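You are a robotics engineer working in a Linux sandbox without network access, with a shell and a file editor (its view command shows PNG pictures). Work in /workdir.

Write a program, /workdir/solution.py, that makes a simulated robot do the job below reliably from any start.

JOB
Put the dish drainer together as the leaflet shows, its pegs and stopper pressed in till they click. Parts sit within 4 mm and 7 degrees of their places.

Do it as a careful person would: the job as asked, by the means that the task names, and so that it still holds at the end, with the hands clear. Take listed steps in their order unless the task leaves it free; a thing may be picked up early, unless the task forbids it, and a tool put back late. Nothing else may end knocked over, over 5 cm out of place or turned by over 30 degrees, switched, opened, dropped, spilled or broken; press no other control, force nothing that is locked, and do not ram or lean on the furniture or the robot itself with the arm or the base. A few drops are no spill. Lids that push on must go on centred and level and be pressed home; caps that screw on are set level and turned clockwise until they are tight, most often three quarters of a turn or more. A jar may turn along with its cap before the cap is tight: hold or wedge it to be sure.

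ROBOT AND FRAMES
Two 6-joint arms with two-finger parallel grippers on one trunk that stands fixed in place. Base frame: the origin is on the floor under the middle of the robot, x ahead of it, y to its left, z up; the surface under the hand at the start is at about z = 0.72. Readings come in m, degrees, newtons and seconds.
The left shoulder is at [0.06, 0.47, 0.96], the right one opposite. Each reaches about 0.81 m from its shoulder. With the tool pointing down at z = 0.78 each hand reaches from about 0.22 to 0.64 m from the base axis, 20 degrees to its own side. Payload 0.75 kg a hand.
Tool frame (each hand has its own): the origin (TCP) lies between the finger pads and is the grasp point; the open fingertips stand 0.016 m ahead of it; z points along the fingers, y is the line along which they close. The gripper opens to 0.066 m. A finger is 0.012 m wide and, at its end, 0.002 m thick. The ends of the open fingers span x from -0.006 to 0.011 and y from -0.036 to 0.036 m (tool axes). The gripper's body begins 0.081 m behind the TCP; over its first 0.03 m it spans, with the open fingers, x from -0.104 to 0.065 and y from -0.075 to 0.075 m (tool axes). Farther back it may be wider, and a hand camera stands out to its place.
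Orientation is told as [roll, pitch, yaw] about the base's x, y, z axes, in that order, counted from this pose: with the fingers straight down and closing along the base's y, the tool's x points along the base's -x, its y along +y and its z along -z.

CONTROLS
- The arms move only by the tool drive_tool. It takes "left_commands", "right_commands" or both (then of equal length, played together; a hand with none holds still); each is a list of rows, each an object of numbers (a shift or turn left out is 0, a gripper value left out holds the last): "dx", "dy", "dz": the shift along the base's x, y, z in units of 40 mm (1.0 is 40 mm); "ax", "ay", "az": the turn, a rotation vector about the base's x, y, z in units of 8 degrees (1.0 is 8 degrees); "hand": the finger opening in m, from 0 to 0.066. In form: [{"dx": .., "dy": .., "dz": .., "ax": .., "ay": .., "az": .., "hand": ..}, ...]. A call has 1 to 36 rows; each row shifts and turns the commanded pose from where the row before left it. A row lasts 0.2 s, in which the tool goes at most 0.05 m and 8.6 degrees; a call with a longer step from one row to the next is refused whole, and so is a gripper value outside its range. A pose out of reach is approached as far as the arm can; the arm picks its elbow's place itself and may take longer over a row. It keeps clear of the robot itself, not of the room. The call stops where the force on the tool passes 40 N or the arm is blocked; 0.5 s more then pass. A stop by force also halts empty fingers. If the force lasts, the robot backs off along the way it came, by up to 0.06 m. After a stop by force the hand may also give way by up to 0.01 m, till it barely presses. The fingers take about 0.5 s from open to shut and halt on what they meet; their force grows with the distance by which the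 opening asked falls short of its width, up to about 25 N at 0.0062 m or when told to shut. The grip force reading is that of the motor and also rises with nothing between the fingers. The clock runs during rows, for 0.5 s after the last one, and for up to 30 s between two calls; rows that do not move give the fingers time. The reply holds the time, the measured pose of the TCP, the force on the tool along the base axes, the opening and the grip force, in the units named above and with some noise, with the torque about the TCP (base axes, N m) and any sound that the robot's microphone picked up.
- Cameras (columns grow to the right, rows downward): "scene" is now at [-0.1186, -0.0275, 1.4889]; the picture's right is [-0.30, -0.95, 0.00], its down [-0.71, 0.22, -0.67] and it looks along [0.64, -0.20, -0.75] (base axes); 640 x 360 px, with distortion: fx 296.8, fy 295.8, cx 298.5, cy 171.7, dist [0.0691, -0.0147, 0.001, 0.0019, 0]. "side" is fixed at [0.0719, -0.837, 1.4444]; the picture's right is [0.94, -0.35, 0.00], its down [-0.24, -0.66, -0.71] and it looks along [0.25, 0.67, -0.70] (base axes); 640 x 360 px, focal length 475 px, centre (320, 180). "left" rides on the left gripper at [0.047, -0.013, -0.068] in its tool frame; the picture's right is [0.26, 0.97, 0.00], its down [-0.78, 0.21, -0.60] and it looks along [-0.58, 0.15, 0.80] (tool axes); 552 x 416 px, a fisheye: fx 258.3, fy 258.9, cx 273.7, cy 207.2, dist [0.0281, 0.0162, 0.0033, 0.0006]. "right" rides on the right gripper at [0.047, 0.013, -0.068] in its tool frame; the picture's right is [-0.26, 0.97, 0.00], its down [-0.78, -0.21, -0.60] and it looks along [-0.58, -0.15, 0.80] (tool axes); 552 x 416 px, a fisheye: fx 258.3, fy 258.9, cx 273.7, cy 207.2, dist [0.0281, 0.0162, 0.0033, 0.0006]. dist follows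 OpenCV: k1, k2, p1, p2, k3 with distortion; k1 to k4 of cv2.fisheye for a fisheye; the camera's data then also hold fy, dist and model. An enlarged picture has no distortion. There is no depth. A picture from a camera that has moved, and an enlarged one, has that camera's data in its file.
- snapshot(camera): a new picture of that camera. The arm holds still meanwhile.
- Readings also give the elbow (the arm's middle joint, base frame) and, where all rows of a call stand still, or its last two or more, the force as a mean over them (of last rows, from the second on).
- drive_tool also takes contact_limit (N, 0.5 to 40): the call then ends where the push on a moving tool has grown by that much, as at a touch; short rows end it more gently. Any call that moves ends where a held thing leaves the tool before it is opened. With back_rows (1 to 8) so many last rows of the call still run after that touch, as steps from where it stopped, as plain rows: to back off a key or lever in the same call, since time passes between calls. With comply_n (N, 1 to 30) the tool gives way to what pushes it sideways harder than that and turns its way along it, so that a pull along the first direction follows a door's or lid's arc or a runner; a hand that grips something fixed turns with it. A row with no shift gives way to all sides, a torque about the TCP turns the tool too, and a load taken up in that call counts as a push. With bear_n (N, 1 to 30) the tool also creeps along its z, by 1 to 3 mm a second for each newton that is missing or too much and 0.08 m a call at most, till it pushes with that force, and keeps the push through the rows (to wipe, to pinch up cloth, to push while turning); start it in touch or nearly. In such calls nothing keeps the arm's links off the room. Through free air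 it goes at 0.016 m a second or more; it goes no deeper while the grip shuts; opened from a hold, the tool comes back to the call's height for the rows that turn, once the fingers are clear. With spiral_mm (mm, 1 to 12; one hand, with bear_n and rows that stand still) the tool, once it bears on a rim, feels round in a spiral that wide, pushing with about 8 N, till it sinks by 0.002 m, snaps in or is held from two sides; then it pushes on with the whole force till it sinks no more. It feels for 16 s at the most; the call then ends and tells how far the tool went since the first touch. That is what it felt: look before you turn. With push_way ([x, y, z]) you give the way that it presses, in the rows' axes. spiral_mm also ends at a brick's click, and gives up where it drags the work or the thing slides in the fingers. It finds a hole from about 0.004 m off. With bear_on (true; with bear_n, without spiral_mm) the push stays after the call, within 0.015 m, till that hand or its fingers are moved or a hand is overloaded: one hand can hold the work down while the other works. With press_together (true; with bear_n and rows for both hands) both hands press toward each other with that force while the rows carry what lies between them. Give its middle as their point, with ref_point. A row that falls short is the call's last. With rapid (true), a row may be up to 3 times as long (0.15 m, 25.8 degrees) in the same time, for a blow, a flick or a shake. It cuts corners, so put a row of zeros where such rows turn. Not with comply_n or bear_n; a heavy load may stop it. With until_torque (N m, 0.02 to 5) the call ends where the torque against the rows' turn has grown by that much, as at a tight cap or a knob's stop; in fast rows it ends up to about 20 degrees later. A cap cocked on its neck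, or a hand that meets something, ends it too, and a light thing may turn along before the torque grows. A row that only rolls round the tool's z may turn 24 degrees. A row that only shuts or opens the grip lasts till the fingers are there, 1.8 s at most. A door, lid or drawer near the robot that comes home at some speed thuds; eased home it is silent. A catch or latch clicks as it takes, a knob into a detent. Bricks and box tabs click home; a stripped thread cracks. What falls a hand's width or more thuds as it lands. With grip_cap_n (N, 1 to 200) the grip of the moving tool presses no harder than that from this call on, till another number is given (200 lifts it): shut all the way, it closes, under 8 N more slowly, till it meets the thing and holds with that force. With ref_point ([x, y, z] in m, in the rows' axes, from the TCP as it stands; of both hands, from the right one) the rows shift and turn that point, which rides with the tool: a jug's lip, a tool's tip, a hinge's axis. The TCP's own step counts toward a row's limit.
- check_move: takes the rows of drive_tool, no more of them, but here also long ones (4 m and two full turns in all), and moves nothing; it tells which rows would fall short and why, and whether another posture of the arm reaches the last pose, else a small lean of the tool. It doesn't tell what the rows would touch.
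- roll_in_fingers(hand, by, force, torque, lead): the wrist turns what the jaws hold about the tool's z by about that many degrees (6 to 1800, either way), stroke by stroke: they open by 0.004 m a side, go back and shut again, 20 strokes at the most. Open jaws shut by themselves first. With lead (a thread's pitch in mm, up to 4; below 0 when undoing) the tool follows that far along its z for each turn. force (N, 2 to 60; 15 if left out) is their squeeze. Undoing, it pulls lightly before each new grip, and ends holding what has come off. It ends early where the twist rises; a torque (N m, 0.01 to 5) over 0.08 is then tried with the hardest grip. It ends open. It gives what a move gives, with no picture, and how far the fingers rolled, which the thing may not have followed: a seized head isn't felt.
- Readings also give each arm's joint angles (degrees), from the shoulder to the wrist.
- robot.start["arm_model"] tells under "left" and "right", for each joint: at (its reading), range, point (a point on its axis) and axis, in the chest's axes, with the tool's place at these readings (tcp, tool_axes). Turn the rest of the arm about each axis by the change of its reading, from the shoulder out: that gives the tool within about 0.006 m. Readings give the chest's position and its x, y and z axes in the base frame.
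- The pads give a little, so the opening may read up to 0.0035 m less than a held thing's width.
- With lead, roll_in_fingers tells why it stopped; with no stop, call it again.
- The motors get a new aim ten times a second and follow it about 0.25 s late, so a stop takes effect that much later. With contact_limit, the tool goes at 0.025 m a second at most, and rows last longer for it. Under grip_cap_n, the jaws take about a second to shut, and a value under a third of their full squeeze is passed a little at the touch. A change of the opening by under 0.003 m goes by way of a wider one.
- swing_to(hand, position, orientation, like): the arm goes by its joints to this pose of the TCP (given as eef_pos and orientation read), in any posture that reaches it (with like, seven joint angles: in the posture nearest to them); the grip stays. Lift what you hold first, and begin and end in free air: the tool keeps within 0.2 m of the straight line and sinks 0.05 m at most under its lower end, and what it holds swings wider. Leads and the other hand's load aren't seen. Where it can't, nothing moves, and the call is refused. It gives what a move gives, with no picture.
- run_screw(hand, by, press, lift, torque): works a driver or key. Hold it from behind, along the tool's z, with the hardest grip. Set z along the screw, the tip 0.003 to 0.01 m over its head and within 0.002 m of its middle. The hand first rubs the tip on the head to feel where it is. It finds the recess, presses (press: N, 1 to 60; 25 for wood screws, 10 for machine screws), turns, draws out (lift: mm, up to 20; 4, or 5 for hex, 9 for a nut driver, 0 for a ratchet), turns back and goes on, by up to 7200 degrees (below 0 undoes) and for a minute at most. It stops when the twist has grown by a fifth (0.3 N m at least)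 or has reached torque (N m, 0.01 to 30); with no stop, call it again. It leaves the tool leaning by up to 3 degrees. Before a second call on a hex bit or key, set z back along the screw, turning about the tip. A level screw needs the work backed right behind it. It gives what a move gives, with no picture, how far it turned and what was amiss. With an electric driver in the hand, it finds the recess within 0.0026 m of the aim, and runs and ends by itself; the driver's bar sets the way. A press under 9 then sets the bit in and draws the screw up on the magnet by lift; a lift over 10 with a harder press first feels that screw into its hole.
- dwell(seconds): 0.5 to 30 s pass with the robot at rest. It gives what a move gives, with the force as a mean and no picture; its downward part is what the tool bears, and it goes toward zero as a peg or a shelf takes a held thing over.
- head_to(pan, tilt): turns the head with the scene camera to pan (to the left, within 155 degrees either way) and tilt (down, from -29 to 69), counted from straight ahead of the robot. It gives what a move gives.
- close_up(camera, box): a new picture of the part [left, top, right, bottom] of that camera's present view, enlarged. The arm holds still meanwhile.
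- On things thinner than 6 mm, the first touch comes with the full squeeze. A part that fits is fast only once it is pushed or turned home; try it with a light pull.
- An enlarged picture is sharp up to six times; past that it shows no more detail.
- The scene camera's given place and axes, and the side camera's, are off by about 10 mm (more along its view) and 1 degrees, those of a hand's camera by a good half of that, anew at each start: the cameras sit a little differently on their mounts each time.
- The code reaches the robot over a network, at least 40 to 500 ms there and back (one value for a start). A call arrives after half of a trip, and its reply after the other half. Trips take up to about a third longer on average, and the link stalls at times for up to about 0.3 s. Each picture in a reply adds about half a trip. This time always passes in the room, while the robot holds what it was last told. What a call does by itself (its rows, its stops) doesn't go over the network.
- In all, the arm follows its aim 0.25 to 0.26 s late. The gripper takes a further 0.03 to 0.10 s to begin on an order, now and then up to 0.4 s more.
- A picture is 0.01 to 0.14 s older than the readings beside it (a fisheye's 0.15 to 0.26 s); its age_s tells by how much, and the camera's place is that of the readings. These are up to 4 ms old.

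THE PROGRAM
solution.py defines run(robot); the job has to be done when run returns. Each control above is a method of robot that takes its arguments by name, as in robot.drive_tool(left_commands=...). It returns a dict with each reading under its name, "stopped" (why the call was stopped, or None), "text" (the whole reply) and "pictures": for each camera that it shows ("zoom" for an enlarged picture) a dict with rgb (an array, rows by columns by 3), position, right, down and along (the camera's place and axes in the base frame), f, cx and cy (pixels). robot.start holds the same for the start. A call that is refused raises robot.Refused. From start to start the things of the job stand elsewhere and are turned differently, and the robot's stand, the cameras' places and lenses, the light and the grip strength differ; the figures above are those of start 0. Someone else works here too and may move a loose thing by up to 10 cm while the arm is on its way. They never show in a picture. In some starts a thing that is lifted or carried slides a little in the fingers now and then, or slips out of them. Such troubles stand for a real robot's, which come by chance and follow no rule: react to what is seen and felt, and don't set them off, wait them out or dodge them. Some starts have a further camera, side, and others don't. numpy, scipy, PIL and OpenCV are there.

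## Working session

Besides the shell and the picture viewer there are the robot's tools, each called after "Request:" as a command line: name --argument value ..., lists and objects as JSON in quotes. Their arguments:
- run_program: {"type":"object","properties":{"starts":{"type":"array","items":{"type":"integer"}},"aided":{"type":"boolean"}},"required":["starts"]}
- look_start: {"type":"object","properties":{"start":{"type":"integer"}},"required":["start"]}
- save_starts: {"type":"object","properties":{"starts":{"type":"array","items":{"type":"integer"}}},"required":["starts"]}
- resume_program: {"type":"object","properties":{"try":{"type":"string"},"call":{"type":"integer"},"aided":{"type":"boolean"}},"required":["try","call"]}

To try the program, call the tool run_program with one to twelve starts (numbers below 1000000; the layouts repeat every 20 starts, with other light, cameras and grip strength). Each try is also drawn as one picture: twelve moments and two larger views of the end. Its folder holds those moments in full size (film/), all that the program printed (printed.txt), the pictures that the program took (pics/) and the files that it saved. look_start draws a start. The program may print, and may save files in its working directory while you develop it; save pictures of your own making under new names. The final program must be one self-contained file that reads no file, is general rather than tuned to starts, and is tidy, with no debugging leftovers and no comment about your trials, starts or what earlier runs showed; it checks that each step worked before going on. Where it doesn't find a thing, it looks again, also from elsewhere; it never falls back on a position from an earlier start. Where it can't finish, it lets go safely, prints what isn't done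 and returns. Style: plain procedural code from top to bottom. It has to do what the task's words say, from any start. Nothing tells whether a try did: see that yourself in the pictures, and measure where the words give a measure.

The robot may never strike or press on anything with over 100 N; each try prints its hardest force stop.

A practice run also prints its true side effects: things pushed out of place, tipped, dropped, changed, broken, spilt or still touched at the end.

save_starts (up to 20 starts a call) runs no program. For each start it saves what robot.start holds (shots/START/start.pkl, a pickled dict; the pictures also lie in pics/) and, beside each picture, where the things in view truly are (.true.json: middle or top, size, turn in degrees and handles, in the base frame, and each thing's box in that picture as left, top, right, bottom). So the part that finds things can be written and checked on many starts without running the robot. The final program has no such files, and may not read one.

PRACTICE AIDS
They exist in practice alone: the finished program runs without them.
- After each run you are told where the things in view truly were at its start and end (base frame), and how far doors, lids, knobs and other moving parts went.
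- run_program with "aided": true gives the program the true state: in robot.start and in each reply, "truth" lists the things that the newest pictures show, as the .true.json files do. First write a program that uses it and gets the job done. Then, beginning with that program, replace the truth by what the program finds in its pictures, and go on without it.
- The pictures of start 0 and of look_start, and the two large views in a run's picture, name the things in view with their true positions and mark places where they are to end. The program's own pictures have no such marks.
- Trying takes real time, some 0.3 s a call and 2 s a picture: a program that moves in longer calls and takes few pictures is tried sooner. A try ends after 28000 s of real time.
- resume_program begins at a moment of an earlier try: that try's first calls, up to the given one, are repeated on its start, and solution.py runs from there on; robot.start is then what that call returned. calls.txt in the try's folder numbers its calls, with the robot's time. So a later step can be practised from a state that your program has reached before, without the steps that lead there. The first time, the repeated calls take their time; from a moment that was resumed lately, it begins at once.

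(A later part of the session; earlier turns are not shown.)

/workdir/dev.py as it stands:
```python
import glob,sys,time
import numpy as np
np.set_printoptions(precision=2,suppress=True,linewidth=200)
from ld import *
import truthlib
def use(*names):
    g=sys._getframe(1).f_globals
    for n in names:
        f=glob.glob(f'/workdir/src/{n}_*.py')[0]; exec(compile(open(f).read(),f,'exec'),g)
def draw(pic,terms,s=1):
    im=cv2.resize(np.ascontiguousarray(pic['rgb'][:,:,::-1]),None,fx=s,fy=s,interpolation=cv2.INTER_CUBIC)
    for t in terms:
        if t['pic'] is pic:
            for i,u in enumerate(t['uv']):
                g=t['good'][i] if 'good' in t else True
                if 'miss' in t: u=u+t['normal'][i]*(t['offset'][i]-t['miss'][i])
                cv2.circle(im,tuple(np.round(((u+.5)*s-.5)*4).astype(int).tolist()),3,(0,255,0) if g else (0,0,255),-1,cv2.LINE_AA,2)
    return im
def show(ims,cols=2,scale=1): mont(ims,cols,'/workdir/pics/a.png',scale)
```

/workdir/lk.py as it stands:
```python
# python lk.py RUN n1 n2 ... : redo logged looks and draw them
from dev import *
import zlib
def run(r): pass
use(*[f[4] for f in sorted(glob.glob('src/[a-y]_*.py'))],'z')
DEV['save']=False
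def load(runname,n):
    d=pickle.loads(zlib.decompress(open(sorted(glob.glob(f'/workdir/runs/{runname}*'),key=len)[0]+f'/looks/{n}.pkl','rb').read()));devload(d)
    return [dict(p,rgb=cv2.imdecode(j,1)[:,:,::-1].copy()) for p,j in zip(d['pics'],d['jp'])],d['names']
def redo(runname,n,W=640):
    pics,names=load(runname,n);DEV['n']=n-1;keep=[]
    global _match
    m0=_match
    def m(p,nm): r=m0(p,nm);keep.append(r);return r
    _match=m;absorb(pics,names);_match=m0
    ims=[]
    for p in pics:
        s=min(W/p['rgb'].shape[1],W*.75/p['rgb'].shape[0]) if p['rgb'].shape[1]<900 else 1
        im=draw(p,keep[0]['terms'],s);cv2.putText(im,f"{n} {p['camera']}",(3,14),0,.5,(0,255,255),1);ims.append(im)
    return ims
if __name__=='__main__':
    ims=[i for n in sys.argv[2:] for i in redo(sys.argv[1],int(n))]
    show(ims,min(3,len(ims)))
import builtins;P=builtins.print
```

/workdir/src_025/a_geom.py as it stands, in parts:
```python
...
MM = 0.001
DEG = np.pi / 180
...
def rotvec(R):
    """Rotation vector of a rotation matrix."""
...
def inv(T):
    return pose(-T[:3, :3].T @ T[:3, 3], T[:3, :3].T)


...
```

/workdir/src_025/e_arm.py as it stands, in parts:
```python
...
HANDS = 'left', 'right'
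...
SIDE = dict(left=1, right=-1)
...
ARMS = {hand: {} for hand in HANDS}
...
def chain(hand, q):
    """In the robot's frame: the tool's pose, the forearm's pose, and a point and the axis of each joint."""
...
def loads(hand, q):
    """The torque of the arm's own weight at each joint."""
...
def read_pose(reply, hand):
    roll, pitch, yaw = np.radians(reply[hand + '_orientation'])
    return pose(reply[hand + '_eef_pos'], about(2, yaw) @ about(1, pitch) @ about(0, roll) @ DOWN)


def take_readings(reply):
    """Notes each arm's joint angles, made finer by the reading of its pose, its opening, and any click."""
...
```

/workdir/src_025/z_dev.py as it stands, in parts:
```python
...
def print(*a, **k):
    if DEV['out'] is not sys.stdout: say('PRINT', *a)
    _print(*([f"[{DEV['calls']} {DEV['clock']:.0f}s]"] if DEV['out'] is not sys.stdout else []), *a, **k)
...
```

View /workdir/runs/025_start318/film.png

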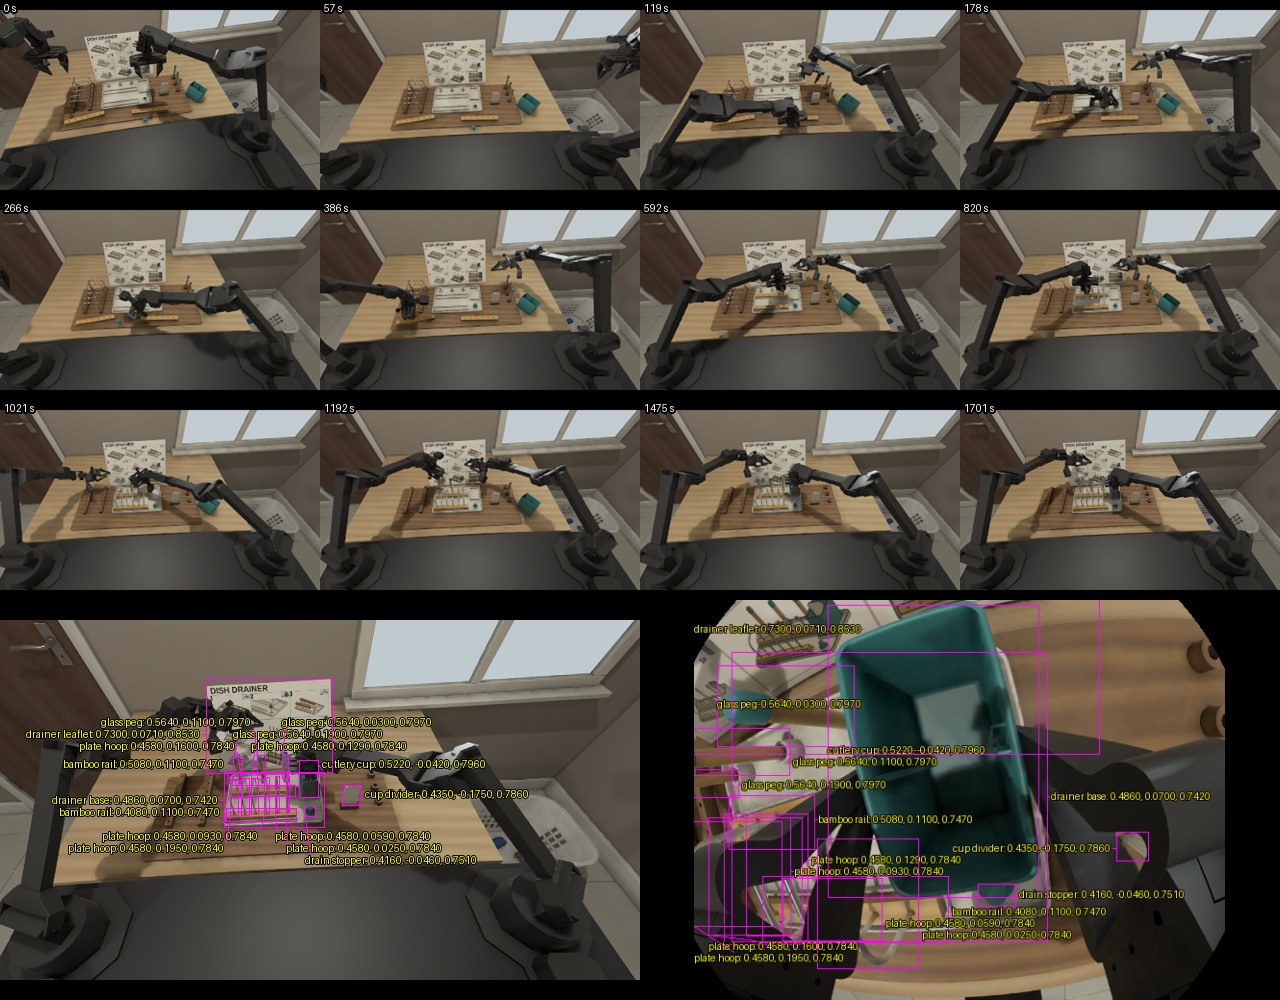

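```bash
cd /workdir && cat > t2.py <<'E'
import pickle,zlib,sys,numpy as np
np.set_printoptions(precision=2,suppress=True,linewidth=220)
L=pickle.loads(zlib.decompress(open(f'runs/{sys.argv[1]}/log.pkl','rb').read()))
a,b,h=int(sys.argv[2]),int(sys.argv[3]),sys.argv[4]
n=0
for name,kw,r in L:
    if name in('look','follow'):
        if a<=n<=b and name=='follow' and kw==h: print('   follow q0',np.degrees(r[0]),'first',np.degrees(r[1][2]) if len(r[1])>2 else '','goal',np.degrees(r[1][-1]),'got',np.degrees(r[2]),len(r[1]))
        continue
    n+=1
    if a<=n<=b:
        if h+'_eef_pos' in r: print(n,name,round(r['clock'],1),np.array(r[h+'_eef_pos'])*1000,r[h+'_joint angles'],r[h+'_contact_force'],len(kw.get(h+'_commands',[])))
        else: print(n,name,list(r)[:6], kw.get('camera'))
E
python t2.py 025_start318 629 648 right
```

```text
629 close_up ['stopped', '3.41 times; it has an f, cx and cy of its own', 'truth'] left
630 drive_tool 1332.7 [514.  -42.6 847.1] [47.1, 52.2, 0.0, 49.8, -13.7, 62.2, -130.1] [4.0, 4.4, -0.7] 13
   follow q0 [  47.14   52.14   48.89  -13.03   64.25 -130.5 ] first [  46.78   52.89   47.69  -13.47   64.08 -130.96] goal [  47.13   52.54   49.78  -13.82   62.4  -130.16] got [  47.12   52.19   49.83  -13.7    62.24 -130.1 ] 9
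631 snapshot ['stopped', 'taken', 'truth'] right
632 close_up ['stopped', '5.42 times; it has an f, cx and cy of its own', 'truth'] scene
633 close_up ['stopped', '3.50 times; it has an f, cx and cy of its own', 'truth'] left
634 drive_tool 1340.7 [511.5 -44.2 838.5] [47.3, 51.7, 0.0, 52.5, -14.4, 60.0, -129.2] [-3.8, -3.6, -0.1] 18
   follow q0 [  47.32   52.55   49.2   -13.78   62.45 -129.94] first [  46.84   52.65   48.31  -13.56   63.53 -130.89] goal [  47.38   52.23   52.48  -14.21   60.07 -129.19] got [  47.29   51.73   52.47  -14.39   59.97 -129.19] 14
635 drive_tool 1345.2 [512.9 -44.8 838.5] [47.2, 51.8, 0.0, 52.4, -14.6, 59.9, -129.2] [8.9, 8.8, 7.3] 18
   follow q0 [  47.29   51.73   52.47  -14.39   59.97 -129.19] first [  46.81   52.49   48.62  -13.57   63.38 -130.87] goal [  47.35   52.08   52.77  -14.22   59.93 -129.17] got [  47.22   51.81   52.38  -14.61   59.88 -129.2 ] 14
636 drive_tool 1348.9 [513.8 -44.1 844.4] [47.1, 52.0, 0.0, 50.8, -13.9, 61.5, -130.0] [-3.5, -3.6, -1.2] 13
   follow q0 [  47.22   51.81   52.38  -14.61   59.88 -129.2 ] first [  46.74   52.75   48.31  -13.51   63.53 -130.89] goal [  47.09   52.4    50.36  -13.86   61.86 -130.09] got [  47.07   51.97   50.78  -13.89   61.5  -130.  ] 9
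637 snapshot ['stopped', 'taken', 'truth'] right
638 close_up ['stopped', '5.42 times; it has an f, cx and cy of its own', 'truth'] scene
639 close_up ['stopped', '3.50 times; it has an f, cx and cy of its own', 'truth'] left
640 drive_tool 1356.8 [511.4 -44.1 838.5] [47.4, 51.5, 0.0, 53.0, -14.7, 59.4, -128.9] [6.1, 6.4, 2.2] 18
   follow q0 [  47.23   52.28   50.25  -13.76   61.85 -129.84] first [  47.01   52.17   49.5   -14.04   62.7  -130.36] goal [  47.55   51.81   53.54  -14.73   59.31 -128.62] got [  47.37   51.5    53.    -14.71   59.4  -128.91] 14
641 drive_tool 1361.3 [510.9 -43.6 838.1] [47.5, 51.4, 0.0, 53.4, -14.9, 58.9, -128.8] [8.7, 9.9, 5.4] 18
   follow q0 [  47.37   51.5    53.    -14.71   59.4  -128.91] first [  47.02   52.36   49.13  -14.02   62.87 -130.4 ] goal [  47.56   51.98   53.21  -14.71   59.47 -128.66] got [  47.47   51.36   53.42  -14.9    58.93 -128.8 ] 14
642 drive_tool 1364.8 [514.3 -42.6 847.3] [47.2, 51.8, 0.0, 50.8, -14.3, 61.2, -129.7] [2.3, 2.2, 0.7] 13
   follow q0 [  47.47   51.36   53.42  -14.9    58.93 -128.8 ] first [  46.87   52.53   49.04  -13.97   62.9  -130.46] goal [  47.22   52.18   51.05  -14.32   61.26 -129.65] got [  47.22   51.75   50.8   -14.28   61.22 -129.69] 9
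643 snapshot ['stopped', 'taken', 'truth'] right
644 close_up ['stopped', '5.34 times; it has an f, cx and cy of its own', 'truth'] scene
645 close_up ['stopped', '3.48 times; it has an f, cx and cy of its own', 'truth'] left
646 drive_tool 1373.8 [510.1 -46.9 836.3] [47.7, 50.6, 0.0, 55.4, -16.6, 57.8, -127.2] [4.5, 4.7, 0.5] 18
   follow q0 [  47.41   52.06   50.25  -14.36   61.48 -129.46] first [  47.3    51.61   51.24  -15.33   61.24 -129.09] goal [  47.85   51.26   55.09  -16.08   57.97 -127.27] got [  47.71   50.65   55.37  -16.59   57.77 -127.2 ] 14
647 drive_tool 1378.3 [508.  -43.7 839.6] [48.0, 50.4, 0.0, 55.3, -16.5, 57.8, -127.3] [3.8, 4.7, 3.0] 18
   follow q0 [  47.71   50.65   55.37  -16.59   57.77 -127.2 ] first [  47.4    51.36   51.77  -15.39   61.02 -128.9 ] goal [  47.95   51.01   55.57  -16.15   57.78 -127.08] got [  48.03   50.38   55.29  -16.48   57.81 -127.28] 14
648 drive_tool 1381.8 [512.7 -43.9 842.4] [47.6, 51.3, 0.0, 52.8, -15.7, 59.7, -128.0] [0.6, 1.8, -0.9] 13
   follow q0 [  48.03   50.38   55.29  -16.48   57.81 -127.28] first [  47.19   51.89   50.86  -15.29   61.41 -129.17] goal [  47.54   51.54   52.76  -15.64   59.83 -128.32] got [  47.57   51.33   52.76  -15.69   59.66 -127.99] 9
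```

```bash
cd /workdir && cat > t3.py <<'E'
from lk import *
for run in sorted(glob.glob(f'runs/{sys.argv[1]}*')):
    L=pickle.loads(zlib.decompress(open(f'{run}/log.pkl','rb').read()))
    last=None;cams=set();D={h:[] for h in HANDS};n=0
    for name,kw,r in L:
        if name in('drive_tool','swing_to'): last=r;cams=set()
        elif name in('snapshot','close_up'): cams.add(kw['camera'])
        elif name=='look':
            for h in HANDS:
                if h in cams:
                    d=inv(read_pose(last,h))@chain(h,r[h][0])[0]
                    D[h].append(np.r_[kw,d[:3,3]/MM,rotvec(d[:3,:3])/DEG])
    for h in HANDS:
        a=np.array(D[h]);P(run[-3:],h,len(a),'median',np.median(a[:,1:],0),'mad',np.median(abs(a[:,1:]-np.median(a[:,1:],0)),0), 'first',a[0,1:4],'last',a[-1,1:4])
E
python t3.py 025
```

```text
302 left 107 median [-0.2   0.16 -0.02 -0.01  0.07  0.04] mad [0.23 0.21 0.17 0.04 0.04 0.03] first [-0.36 -0.37 -0.43] last [-0.07  0.99  0.42]
302 right 94 median [ 0.74  0.24 -0.05 -0.04  0.03 -0.05] mad [0.31 0.41 0.17 0.03 0.03 0.02] first [ 0.11 -0.56 -0.26] last [ 0.71  0.79 -0.38]
304 left 105 median [ 0.27 -0.17 -0.18 -0.06  0.05 -0.01] mad [0.26 0.25 0.11 0.03 0.02 0.02] first [ 0.39  0.18 -0.43] last [ 0.22 -0.59 -0.25]
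304 right 91 median [-0.63  0.88 -0.54 -0.08  0.1  -0.1 ] mad [0.18 0.28 0.21 0.05 0.03 0.02] first [0.43 0.71 0.05] last [-0.76  0.88 -0.66]
305 left 108 median [-0.32  0.04  0.04  0.06  0.02  0.01] mad [0.39 0.21 0.22 0.05 0.03 0.03] first [-0.29 -0.03 -0.13] last [-0.05  1.06  0.37]
305 right 94 median [ 0.77 -0.61  0.22  0.   -0.05  0.07] mad [0.32 0.36 0.13 0.04 0.05 0.03] first [ 0.07 -0.59  0.  ] last [ 1.34 -0.21  0.23]
306 left 118 median [-0.85 -0.59 -0.22  0.03  0.01 -0.  ] mad [0.31 0.4  0.2  0.04 0.03 0.02] first [-0.39 -0.68 -0.33] last [-1.1   0.69 -0.33]
306 right 103 median [ 1.87  0.13 -0.54 -0.02  0.03 -0.03] mad [0.45 0.56 0.17 0.03 0.03 0.02] first [ 0.76 -0.62 -0.36] last [ 1.72 -0.43 -0.75]
307 left 104 median [ 0.56 -0.16  0.04 -0.04 -0.03  0.04] mad [0.33 0.24 0.12 0.03 0.03 0.02] first [ 0.47  0.54 -0.05] last [ 0.73 -0.53 -0.18]
307 right 105 median [-0.09  0.36 -0.29 -0.05  0.   -0.04] mad [0.4  0.43 0.22 0.05 0.04 0.02] first [0.25 0.58 0.16] last [0.11 1.04 0.01]
311 left 96 median [-0.42  0.3   0.14 -0.03  0.05  0.06] mad [0.32 0.38 0.22 0.03 0.03 0.03] first [-1.04 -0.31  0.03] last [0.13 1.19 0.58]
311 right 93 median [ 0.31 -0.66  0.48 -0.01  0.06 -0.01] mad [0.49 0.18 0.17 0.04 0.02 0.02] first [-0.2  -0.75 -0.06] last [-0.4  -1.24  0.44]
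312 left 136 median [-0.3   0.79  0.36 -0.02  0.1   0.09] mad [0.41 0.69 0.23 0.05 0.04 0.03] first [-0.67 -0.14  0.  ] last [0.01 1.86 1.2 ]
312 right 136 median [ 0.43 -0.65  0.53 -0.09  0.07 -0.08] mad [0.3  0.29 0.2  0.05 0.02 0.02] first [-0.86 -0.72 -0.12] last [ 0.47 -0.92  0.76]
313 left 102 median [ 0.07  0.37 -0.09  0.   -0.04  0.01] mad [0.24 0.29 0.15 0.03 0.04 0.03] first [ 0.07  0.48 -0.14] last [1.08 0.1  0.41]
313 right 95 median [-1.21 -0.83 -0.12 -0.03 -0.04 -0.  ] mad [0.28 0.44 0.16 0.04 0.05 0.02] first [-0.73  0.19 -0.35] last [-0.97  0.08 -0.34]
314 left 107 median [ 1.02 -0.33  0.19 -0.01  0.07  0.06] mad [0.57 0.39 0.17 0.04 0.05 0.03] first [0.49 0.44 0.02] last [ 1.8  -0.6   0.64]
314 right 103 median [-1.17  0.63 -0.01  0.03  0.1  -0.05] mad [0.24 0.37 0.26 0.03 0.03 0.03] first [-0.28  0.81 -0.1 ] last [-1.19 -1.04 -0.14]
315 left 103 median [-0.1  -0.81 -0.42  0.03  0.04  0.01] mad [0.22 0.29 0.17 0.02 0.03 0.03] first [ 0.14 -0.52 -0.58] last [-0.45 -0.66 -0.61]
315 right 91 median [ 0.09  0.96 -0.3  -0.02  0.12 -0.06] mad [0.4  0.37 0.31 0.06 0.07 0.05] first [ 0.78 -0.02  0.06] last [ 1.08  0.59 -0.2 ]
317 left 97 median [ 0.01  0.36  0.12  0.09 -0.    0.05] mad [0.26 0.43 0.27 0.04 0.03 0.02] first [-0.31  0.18 -0.17] last [0.68 0.87 0.8 ]
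317 right 95 median [-0.15 -0.82  0.25  0.05  0.02  0.02] mad [0.48 0.32 0.21 0.03 0.03 0.02] first [-0.81 -0.31 -0.03] last [-0.61  0.02 -0.2 ]
318 left 157 median [ 0.17  0.95  0.28 -0.01  0.05  0.06] mad [0.26 0.31 0.27 0.02 0.03 0.02] first [-0.01  0.59  0.06] last [1.41 1.32 1.07]
318 right 123 median [-0.32 -1.27  0.65  0.02  0.14 -0.03] mad [0.17 0.32 0.28 0.01 0.03 0.02] first [-0.28 -0.08  0.04] last [-0.22 -2.05  0.1 ]
```

```bash
cd /workdir && cat > t3.py <<'E'
from lk import *
for run in sorted(glob.glob(f'runs/{sys.argv[1]}*')):
    L=pickle.loads(zlib.decompress(open(f'{run}/log.pkl','rb').read()))
    last=None;cams=set();D={h:[] for h in HANDS};n=0
    for name,kw,r in L:
        if name in('drive_tool','swing_to'): last=r;cams=set()
        elif name in('snapshot','close_up'): cams.add(kw['camera'])
        elif name=='look':
            for h in HANDS:
                if h in cams:
                    take_readings(last);A=chain(h,ARMS[h]['q'])[0];B=chain(h,r[h][0])[0];Rd=read_pose(last,h)
                    q=np.radians(np.delete(last[h+'_joint angles'],2));q[[0,3,5]]*=-SIDE[h]
                    D[h].append((A,B,Rd,chain(h,q)[0],last['clock']))
    for h in HANDS:
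        out=[]
        for i,j in ((0,1),(3,2),(3,1)):
            y=np.concatenate([(d[j]-d[i])[:3,3] for d in D[h]])/MM
            X=np.vstack([np.c_[np.eye(3),d[i][:3,:3]] for d in D[h]])
            c=np.linalg.lstsq(X,y,rcond=None)[0];res=(y-X@c).reshape(-1,3)
            out+=[c[:3],c[3:],res.std(0),'|']
        P(run[-3:],h[0],*out)
E
python t3.py 025
```

```text
302 l [-0.36 -0.29  0.41] [-0.07  0.41  0.26] [0.2  0.24 0.28] | [0.06 0.02 0.03] [-0.08 -0.05 -0.02] [0.26 0.23 0.31] | [-0.31 -0.27  0.44] [-0.14  0.36  0.23] [0.32 0.31 0.41] |
302 r [ 0.63  0.13 -0.14] [ 0.67  0.01 -0.3 ] [0.14 0.16 0.2 ] | [-0.01  0.14  0.07] [-0.12 -0.04  0.03] [0.18 0.26 0.32] | [ 0.62  0.26 -0.08] [ 0.55 -0.02 -0.27] [0.21 0.26 0.34] |
304 l [0.11 0.57 0.4 ] [-0.02 -0.36  0.31] [0.16 0.17 0.14] | [ 0.04 -0.04  0.01] [-0.03 -0.04 -0.03] [0.23 0.28 0.32] | [0.15 0.54 0.42] [-0.05 -0.4   0.29] [0.26 0.28 0.33] |
304 r [-0.31 -0.69 -0.14] [-0.31  0.82 -0.09] [0.16 0.17 0.14] | [ 0.1  -0.02 -0.01] [-0.01 -0.06 -0.12] [0.22 0.3  0.4 ] | [-0.21 -0.71 -0.15] [-0.31  0.76 -0.2 ] [0.21 0.3  0.38] |
305 l [-0.34 -0.45  0.47] [-0.2   0.44  0.31] [0.19 0.15 0.2 ] | [ 0.05 -0.14 -0.06] [-0.07  0.04 -0.15] [0.24 0.25 0.3 ] | [-0.29 -0.58  0.42] [-0.26  0.47  0.17] [0.27 0.28 0.35] |
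305 r [ 0.5   0.48 -0.2 ] [ 0.83 -0.63 -0.23] [0.14 0.15 0.22] | [-0.02  0.05 -0.08] [-0.14 -0.01 -0.08] [0.21 0.23 0.33] | [ 0.49  0.53 -0.26] [ 0.7  -0.63 -0.3 ] [0.21 0.25 0.33] |
306 l [-0.8   0.07  0.59] [-0.93 -0.23  0.41] [0.19 0.17 0.37] | [ 0.06  0.01 -0.08] [-0.04 -0.01 -0.04] [0.27 0.27 0.36] | [-0.75  0.09  0.53] [-0.96 -0.24  0.38] [0.25 0.26 0.47] |
306 r [ 1.   -0.54 -0.4 ] [ 1.29  0.66 -0.62] [0.19 0.14 0.18] | [0.01 0.   0.06] [-0.07 -0.08  0.03] [0.22 0.35 0.39] | [ 1.01 -0.54 -0.34] [ 1.21  0.59 -0.59] [0.25 0.37 0.36] |
307 l [0.33 0.35 0.37] [ 0.39 -0.18  0.37] [0.13 0.17 0.17] | [ 0.04 -0.05  0.  ] [-0.   -0.01 -0.05] [0.28 0.27 0.38] | [0.37 0.31 0.38] [ 0.39 -0.19  0.32] [0.26 0.3  0.36] |
307 r [-0.7  -0.34 -0.32] [-0.42  0.26 -0.4 ] [0.14 0.15 0.16] | [0.   0.02 0.  ] [-0.11  0.03 -0.02] [0.24 0.23 0.35] | [-0.7  -0.32 -0.32] [-0.53  0.29 -0.42] [0.24 0.23 0.34] |
311 l [-0.12 -0.55  0.5 ] [-0.35  0.57  0.49] [0.23 0.18 0.24] | [-0.01 -0.1  -0.16] [-0.06  0.03 -0.21] [0.26 0.28 0.3 ] | [-0.13 -0.65  0.35] [-0.4  0.6  0.3] [0.29 0.31 0.39] |
311 r [ 0.42  0.62 -0.18] [ 0.36 -0.75 -0.04] [0.16 0.17 0.19] | [0.02 0.04 0.03] [-0.07 -0.03  0.01] [0.22 0.28 0.36] | [ 0.44  0.65 -0.14] [ 0.29 -0.78 -0.02] [0.24 0.34 0.4 ] |
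312 l [-0.02 -0.81  0.6 ] [-0.25  0.79  0.63] [0.18 0.18 0.17] | [ 0.05 -0.01 -0.  ] [-0.02 -0.08 -0.06] [0.28 0.29 0.35] | [ 0.03 -0.81  0.6 ] [-0.28  0.72  0.57] [0.31 0.31 0.38] |
312 r [ 0.56  0.86 -0.34] [ 0.32 -0.83 -0.34] [0.14 0.18 0.18] | [-0.02  0.03  0.  ] [-0.07  0.02 -0.01] [0.22 0.27 0.29] | [ 0.54  0.88 -0.34] [ 0.26 -0.8  -0.35] [0.24 0.26 0.31] |
313 l [ 0.55 -0.15  0.43] [0.34 0.13 0.27] [0.2  0.19 0.18] | [0.01 0.06 0.07] [-0.15  0.    0.07] [0.25 0.27 0.31] | [ 0.55 -0.09  0.51] [0.19 0.13 0.34] [0.29 0.27 0.33] |
313 r [-0.66  0.53 -0.28] [-0.73 -0.67 -0.59] [0.16 0.16 0.25] | [ 0.08 -0.03  0.01] [-0.08  0.06 -0.03] [0.21 0.27 0.33] | [-0.59  0.5  -0.27] [-0.8  -0.62 -0.62] [0.24 0.29 0.43] |
314 l [0.8  0.34 0.47] [ 0.74 -0.3   0.48] [0.15 0.15 0.18] | [ 0.05 -0.03  0.08] [-0.1   0.01  0.06] [0.26 0.28 0.35] | [0.84 0.32 0.55] [ 0.64 -0.29  0.53] [0.26 0.29 0.39] |
314 r [-1.01 -0.02 -0.44] [-0.98 -0.05 -0.36] [0.16 0.13 0.17] | [0.03 0.06 0.03] [-0.04  0.02  0.04] [0.2  0.24 0.32] | [-0.98  0.03 -0.41] [-1.02 -0.03 -0.32] [0.23 0.24 0.37] |
315 l [-0.15  0.58  0.45] [-0.41 -0.79  0.08] [0.15 0.14 0.19] | [ 0.04 -0.01 -0.13] [-0.06  0.05 -0.13] [0.23 0.28 0.32] | [-0.11  0.58  0.34] [-0.48 -0.74 -0.04] [0.24 0.26 0.35] |
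315 r [ 0.12 -0.8  -0.25] [ 0.14  0.72 -0.18] [0.14 0.15 0.2 ] | [0.05 0.02 0.14] [-0.04 -0.01  0.02] [0.24 0.29 0.36] | [ 0.16 -0.78 -0.11] [ 0.1   0.71 -0.15] [0.26 0.32 0.32] |
317 l [ 0.27 -0.57  0.41] [0.36 0.27 0.28] [0.15 0.17 0.28] | [-0.02  0.03  0.03] [-0.12  0.08  0.12] [0.27 0.25 0.32] | [ 0.25 -0.54  0.45] [0.25 0.34 0.4 ] [0.27 0.28 0.35] |
317 r [-0.02  0.84 -0.15] [-0.06 -0.83 -0.23] [0.2  0.17 0.17] | [ 0.08 -0.01 -0.16] [-0.11  0.02 -0.18] [0.2  0.23 0.34] | [ 0.06  0.83 -0.3 ] [-0.17 -0.8  -0.39] [0.27 0.25 0.34] |
318 l [ 0.53 -0.6   0.56] [0.62 0.67 0.7 ] [0.17 0.19 0.17] | [ 0.01 -0.11 -0.1 ] [-0.09  0.04 -0.1 ] [0.27 0.33 0.34] | [ 0.53 -0.7   0.47] [0.53 0.71 0.6 ] [0.3  0.33 0.36] |
318 r [-0.21  1.04 -0.41] [ 0.05 -1.04 -0.28] [0.18 0.16 0.3 ] | [-0.04  0.02  0.26] [-0.2   0.04  0.24] [0.24 0.27 0.4 ] | [-0.25  1.06 -0.16] [-0.15 -1.   -0.05] [0.3  0.32 0.55] |
```

```bash
cd /workdir && cat > t3.py <<'E'
from lk import *
for run in sorted(glob.glob(f'runs/{sys.argv[1]}*')):
    L=pickle.loads(zlib.decompress(open(f'{run}/log.pkl','rb').read()))
    last=None;cams=set();D={h:[] for h in HANDS};n=0
    for name,kw,r in L:
        if name in('drive_tool','swing_to'): last=r;cams=set();ln=name,list(kw)[0] if name=='drive_tool' else kw['hand']
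        elif name in('snapshot','close_up'): cams.add(kw['camera'])
        elif name=='look':
            for h in HANDS:
                if h in cams:
                    take_readings(last);A=chain(h,ARMS[h]['q'])[0];B=chain(h,r[h][0])[0]
                    D[h].append((A,B,kw,ln))
    for h in HANDS:
        y=np.concatenate([(d[1]-d[0])[:3,3] for d in D[h]])/MM
        X=np.vstack([np.c_[np.eye(3),d[0][:3,:3]] for d in D[h]])
        c=np.linalg.lstsq(X,y,rcond=None)[0];res=(y-X@c).reshape(-1,3)
        ro=np.array([rotvec(d[0][:3,:3].T@d[1][:3,:3]) for d in D[h]])/DEG;ro-=np.median(ro,0)
        P(run[-3:],h[0],'rot sd',ro.std(0),[(d[2],d[3][0][0]+d[3][1][0],e.round(1).tolist()) for d,e in zip(D[h],res) if np.linalg.norm(e)>.8])
E
python t3.py 025; grep -n "camera_pose" -A4 src/a_geom.py src/d_vision.py | head -20; cat runs/025_start318/pics/*right*.json | head -c 900
```

```text
302 l rot sd [0.07 0.06 0.05] [(68, 'dl', [-0.1, 0.3, -1.6]), (97, 'dl', [0.2, 0.0, 1.2]), (101, 'dl', [-0.9, 1.0, -0.1]), (102, 'dl', [-0.9, 1.0, -0.1]), (136, 'dl', [0.2, -0.8, 1.0])]
302 r rot sd [0.04 0.04 0.04] []
304 l rot sd [0.04 0.04 0.03] []
304 r rot sd [0.05 0.05 0.05] []
305 l rot sd [0.06 0.05 0.04] [(124, 'sl', [0.7, -0.3, 0.4])]
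305 r rot sd [0.06 0.05 0.04] [(132, 'dr', [0.0, 0.1, 1.1]), (139, 'dr', [-0.3, -0.2, -0.8])]
306 l rot sd [0.04 0.04 0.04] [(28, 'dl', [-0.2, 0.0, -1.0]), (51, 'dl', [0.2, -0.6, 0.8]), (81, 'sl', [0.6, -0.2, 1.4]), (88, 'dl', [-0.5, 0.1, -1.3]), (100, 'dl', [0.5, -0.2, 2.4])]
306 r rot sd [0.03 0.03 0.03] []
307 l rot sd [0.04 0.05 0.03] []
307 r rot sd [0.05 0.05 0.03] []
311 l rot sd [0.04 0.04 0.03] [(56, 'dl', [1.0, -0.3, 1.5])]
311 r rot sd [0.03 0.04 0.04] [(106, 'dr', [-0.8, -0.3, -0.2])]
312 l rot sd [0.06 0.05 0.05] [(85, 'dl', [0.5, -0.7, 0.0])]
312 r rot sd [0.06 0.04 0.04] [(20, 'dr', [0.5, 0.8, 0.7])]
313 l rot sd [0.05 0.05 0.06] []
313 r rot sd [0.05 0.05 0.04] [(129, 'dr', [-0.2, -0.1, -1.2]), (136, 'dr', [0.8, 0.4, 1.4]), (143, 'dr', [0.6, 0.6, -0.0])]
314 l rot sd [0.04 0.06 0.05] []
314 r rot sd [0.05 0.04 0.04] []
315 l rot sd [0.04 0.05 0.03] [(93, 'dl', [0.7, 0.1, 0.6])]
315 r rot sd [0.06 0.06 0.05] []
317 l rot sd [0.06 0.05 0.04] [(90, 'dl', [0.3, -0.5, 1.5]), (91, 'dl', [0.3, -0.5, 1.5])]
317 r rot sd [0.05 0.06 0.05] [(123, 'dr', [0.7, 0.1, -0.4]), (144, 'dr', [-0.8, -0.2, 0.2])]
318 l rot sd [0.04 0.04 0.03] []
318 r rot sd [0.03 0.05 0.05] [(143, 'dr', [-0.9, -0.2, -1.9]), (145, 'dr', [0.4, 0.1, 2.1]), (173, 'dr', [-0.7, -0.2, -0.4])]
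src/d_vision.py:5:def camera_pose(pic):
src/d_vision.py-6-    u, _, v = np.linalg.svd(np.array([pic['right'], pic['down'], pic['along']], float).T)
src/d_vision.py-7-    return pose(pic['position'], u @ v)
src/d_vision.py-8-
src/d_vision.py-9-
{"position": [0.3004, -0.0533, 1.0864], "right": [0.255, 0.9669, -0.0112], "down": [0.7793, -0.1987, 0.5944], "along": [0.5725, -0.1603, -0.8041], "f": 258.3, "cx": 273.7, "cy": 207.2, "fy": 258.9, "dist": [0.0281, 0.0162, 0.0033, 0.0006], "model": "fisheye", "age_s": 0.221}{"position": [0.3133, -0.1384, 0.9512], "right": [-0.5279, 0.8493, -0.0004], "down": [0.679, 0.4223, 0.6005], "along": [0.5101, 0.3168, -0.7996], "f": 258.3, "cx": 273.7, "cy": 207.2, "fy": 258.9, "dist": [0.0281, 0.0162, 0.0033, 0.0006], "model": "fisheye", "age_s": 0.218}{"position": [0.3246, -0.0658, 0.9549], "right": [0.0113, 0.9486, 0.3163], "down": [0.6629, -0.2439, 0.7078], "along": [0.7486, 0.2017, -0.6316], "f": 258.3, "cx": 273.7, "cy": 207.2, "fy": 258.9, "dist": [0.0281, 0.0162, 0.0033, 0.0006], "model": "fisheye", "age_s": 0.193}{"position": [0.4181, -0.1183, 0.9449], "right": [-0.9639, 0.0834, -0.2529], 
```

```bash
cd /workdir && sed -n 1,96p src/a_geom.py | grep -n "def difference" -A6; grep -n "def nudged" -A5 src/a_geom.py; awk '/CHECK/{f=1} f' runs/025_start307/out.txt | cut -c1-200; echo; awk '/cup., 0/{f=1} f' runs/025_start312/out.txt | cut -c1-210 | head -70
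```

```text
80:def difference(A, B):
81-    """The x for which nudged(B, x) is A."""
82-    return np.r_[A[:3, 3] - B[:3, 3], rotvec(A[:3, :3] @ B[:3, :3].T)]
83-
84-
85-def angle(a, b):
86-    return np.arccos(np.clip(unit(a) @ unit(b), -1, 1))
62:def nudged(T, x):
63-    """T shifted by x[:3] and turned about its own origin by x[3:6], both in the outer frame."""
64-    return pose(T[:3, 3] + x[:3], rot(x[3:6]) @ T[:3, :3])
65-
66-
67-def shifted(T, d):
[603 1054s] CHECK
[608 1071s] L162 s:tray=191/311 s:cup1=225/297 s:divider1=38/45 odd 0.7   0.3s
[609 1071s] L163 s:tray=187/340 s:rail2=125/135 s:cup1=228/298 odd 0.7   0.4s
[610 1071s] L164 s:rail1=189/202 s:rail2=156/179 s:hoop3=189/227 odd 1.3   0.3s
[611 1071s] L165 s:rail1=185/201 s:rail2=156/179 s:hoop4=136/161 odd 1.2   0.3s
[612 1071s] L166 s:rail1=186/201 s:rail2=157/179 s:hoop2=143/224 odd 3.0   0.3s
[613 1071s] L167 s:rail1=187/200 s:rail2=160/178 s:hoop6=156/178 odd 0.8   0.3s
[614 1071s] L168 s:rail1=185/200 s:rail2=156/178 s:hoop5=143/166 odd 0.8   0.3s
[615 1071s] L169 s:rail1=186/200 s:rail2=159/178 s:hoop1=186/213 odd 0.9   0.3s
[615 1071s] PRINT Not done: hoop 4
[615 1071s] PRINT cpu 187

[584 1131s] ===== ('cup', 0)
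[585 1131s] L150  odd 0.0  cup 1:HIDDEN 0.1s
[585 1131s] PRINT Trouble: no hand can take the next part
[585 1131s] RECOVER
[586 1133s] fingers left 66 -> 66.2
[588 1138s] fingers right 28 -> 28.0
[593 1156s] ===== ('cup', 0)
[605 1156s] survey 3
[605 1156s] surveyed; missing []
[605 1156s] PICK right cup 1 cost 10.2 [48.5  0.  85. ] z [ 0.61  0.29 -0.74] at [ 184.05 -303.87   -9.35] axis [-0.01 -0.    1.  ]
[609 1180s] L151 r:cup1=257/350 s:cup1=121/192 odd 0.8 r1.3mm/0.55  0.3s
[611 1183s] L152 r:cup1=243/350 odd 0.5 r0.1mm/0.06  0.1s
[612 1187s] peck [-0.75 -1.17 -2.19]
[613 1187s] L153 r:cup1=229/344 odd 0.8 r0.8mm/0.09  0.2s
[614 1191s] peck [ 0.57 -1.53 -0.36]
[615 1191s] L154 r:cup1=222/333 odd 0.9 r0.4mm/0.11  0.2s
[616 1193s] fingers right 0 -> 2.3
[618 1196s] L155 r:cup1=157/248 odd 1.3 r0.1mm/0.04  0.2s
[618 1196s] held 
[618 1196s] ===== ('cup', 0)
[618 1196s] INSERT right cup 1 z [-0.    0.62 -0.78] q [ 29.  53.  58.  38.  61. -82.]
[625 1212s] L156 r:tray=167/260 r:cup1=135/262 s:tray=266/350 s:rail2=115/156 s:cup1=210/297 l:tray=86/143 l:rail2=30/42 l:cup1=207/273 odd 1.8 l1.9mm/0.37 r0.8mm/0.31  2.8s
[625 1212s] held [ 1.8  0.1 29.5  1.8 -0.1 29.5] tilt [ 0.  -0.3]
[625 1212s] slant [0.15 0.42 1.  ]
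[626 1219s] peck [ 1.1  2.7 21.3  1.1  2.7 21.7] tilt [-0.2 -0.2]
[629 1219s] L157 r:tray=151/253 r:cup1=127/261 s:tray=216/332 s:rail2=133/157 s:cup1=186/295 l:tray=83/117 l:rail2=30/42 l:cup1=221/287 odd 1.3 l0.1mm/0.03 r0.1mm/0.03  2.6s
[629 1219s] held [ 2.6  2.5 20.9  2.6  2.6 21.4] tilt [-0.3  0. ]
[630 1227s] PECK [-0.6  0.3 10.2 -0.6  1.1 11. ] tilt [-0.5 -0.3]
[631 1229s] push 1.0 [ 0.8 -0.8  9.6  0.7  0.8 10.8] tilt [-0.7  0.1] [-15.8, -7.6, 4.2]
[632 1231s] push 3.0 [-0.6 -2.1  7.3 -0.7  0.3  8.9] tilt [-0.9  0.9] [-7.7, -2.1, 6.6]
[633 1233s] push 3.0 [ 2.1 -2.5  6.1  2.   0.1  8.8] tilt [-1.6  1. ] [0.2, 1.5, 7.9]
[634 1235s] push 5.0 [ 0.5 -3.6  3.2  0.3  0.   6.1] tilt [-1.7  1.6] [-3.7, 2.5, 8.0]
[635 1238s] push 5.0 [ 1.2 -4.  -0.4  1.  -0.3  2.9] tilt [-2.   1.7] [-5.3, 0.2, 10.7]
[639 1239s] L158 r:tray=132/192 r:cup1=110/207 s:tray=199/350 s:rail2=126/147 s:cup1=198/288 l:tray=65/110 l:rail2=37/48 l:cup1=236/287 odd 4.4 l0.3mm/0.02 r0.4mm/0.07  2.5s
[639 1239s] held [13.5  0.1  0.5 12.3  0.7 16.1] tilt [-8.9 -0.3]
[640 1247s] PECK [ 2.2  2.1 17.4  2.1  3.6 20. ] tilt [-1.5 -1. ]
[641 1250s] peck [ 2.7  3.1 23.3  2.7  3.4 24.7] tilt [-0.8 -0.4]
[644 1250s] L159 r:tray=111/164 r:cup1=174/253 s:tray=162/304 s:rail2=126/151 s:cup1=208/292 l:tray=44/142 l:rail2=31/42 l:cup1=244/314 odd 4.3 l0.3mm/0.03 r1.1mm/0.58  2.3s
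[644 1250s] held [-5.8  4.2 22.5 -6.3  7.3 13.7] tilt [ 5.1 -1. ]
[645 1258s] PECK [-2.4 -0.9  8.1 -2.4 -0.9  8.6] tilt [-0.3 -0.4]
[646 1260s] push 1.0 [-1.8 -1.3  2.2 -1.8 -1.   1.9] tilt [0.1 0.3] [-12.1, -6.2, 1.1]
[647 1262s] push 1.0 [-0.4 -0.4  1.2 -0.4  0.3  1.5] tilt [-0.2  0.3] [-3.2, -1.8, 7.1]
[648 1264s] push 3.0 [-1.1 -0.4  0.1 -1.2  0.7  0.6] tilt [-0.3  0.5] [-8.6, -3.3, 9.0]
[652 1265s] L160 r:tray=104/182 r:cup1=108/178 s:tray=214/326 s:rail2=129/147 s:cup1=169/208 l:tray=89/162 l:rail2=36/48 l:cup1=238/261 odd 1.7 l0.2mm/0.03 r0.9mm/0.28  2.8s
[652 1265s] held [0.3 1.  0.4 0.3 1.2 0.7] tilt [-0.2  0.3]
[653 1271s] fingers right 24 -> 24.3
[657 1274s] L161 r:tray=81/204 r:rail2=25/31 r:cup1=214/255 s:tray=220/318 s:rail2=131/148 s:cup1=211/302 l:tray=125/235 l:rail2=44/65 l:cup1=282/303 odd 2.0 l0.1mm/0.03 r0.6mm/0.18  1.4s
[657 1274s] SEATED cup 1 [0.1 0.9 0.1 0.1 1.4 0.5] tilt [-0.3 -0.2] tray [-37.   11.1] 1.4
[657 1274s] ===== ('divider', 0)
[657 1274s] PICK right divider 1 cost 5.1 [  0.   12.  100.5] z [ 0.    0.77 -0.64] at [ -49.71 -245.06   -0.52] axis [-0. -0.  1.]
[661 1285s] L162 r:divider1=104/113 s:divider1=98/116 odd 1.8 r2.2mm/0.24  0.4s
[663 1288s] L163 r:divider1=104/112 odd 0.3 r0.4mm/0.02  0.2s
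[664 1292s] peck [ 0.1  -0.14 -1.21]
[665 1292s] L164 r:divider1=98/106 odd 0.4 r0.5mm/0.10  0.1s
[666 1294s] fingers right 0 -> 1.7
[668 1297s] L165 r:divider1=49/53 odd 0.6 r0.2mm/0.02  0.2s
[668 1297s] held 
[668 1297s] ===== ('divider', 0)
[668 1297s] INSERT right divider 1 z [-0.02  0.78 -0.63] q [22. 62. 43. 50. 69. 92.]
[673 1304s] L166 r:tray=108/217 r:cup1=34/39 r:divider1=54/55 s:tray=93/138 s:cup1=159/218 s:divider1=108/147 l:tray=0/7 l:cup1=252/271 l:divider1=78/81 odd 2.6 l0.3mm/0.07 r2.6mm/0.49  1.0s
[673 1304s] held [ -2.4  -1.1 107.3  -2.2  -1.1 107.7] tilt [ 0.1 -0.7]
[673 1304s] slant [-0.05  0.44  1.  ]
[674 1309s] peck [  2.3   2.9 107.8   2.2   2.9 108.1] tilt [-1.3 -0.6]
[677 1309s] L167 r:tray=108/209 r:cup1=15/15 r:divider1=54/54 s:tray=93/145 s:cup1=150/219 s:divider1=119/147 l:tray=0/7 l:cup1=249/269 l:divider1=81/83 odd 1.2 l0.1mm/0.03 r0.3mm/0.08  1.0s
[677 1309s] held [  2.5   3.9 107.8   2.5   3.9 108.1] tilt [-1.5 -0.6]
[678 1316s] PECK [ 2.4 -1.7 94.2  2.4 -1.7 94.6] tilt [-1.3 -0.7]
[679 1320s] PECK [ 0.4 -0.3 93.7  0.5 -0.3 94. ] tilt [-1.  -0.6]
[680 1323s] peck [  0.6   2.  102.7   0.6   2.  102.9] tilt [-1.1 -0.5]
[683 1323s] L168 r:tray=104/209 r:cup1=23/25 r:divider1=52/54 s:tray=106/162 s:cup1=154/219 s:divider1=120/147 l:tray=0/7 l:cup1=244/265 l:divider1=79/82 odd 0.9 l0.0mm/0.04 r0.5mm/0.11  1.0s
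[683 1323s] held [  1.    3.1 103.    1.    3.1 103.3] tilt [-1.3 -0.6]
```

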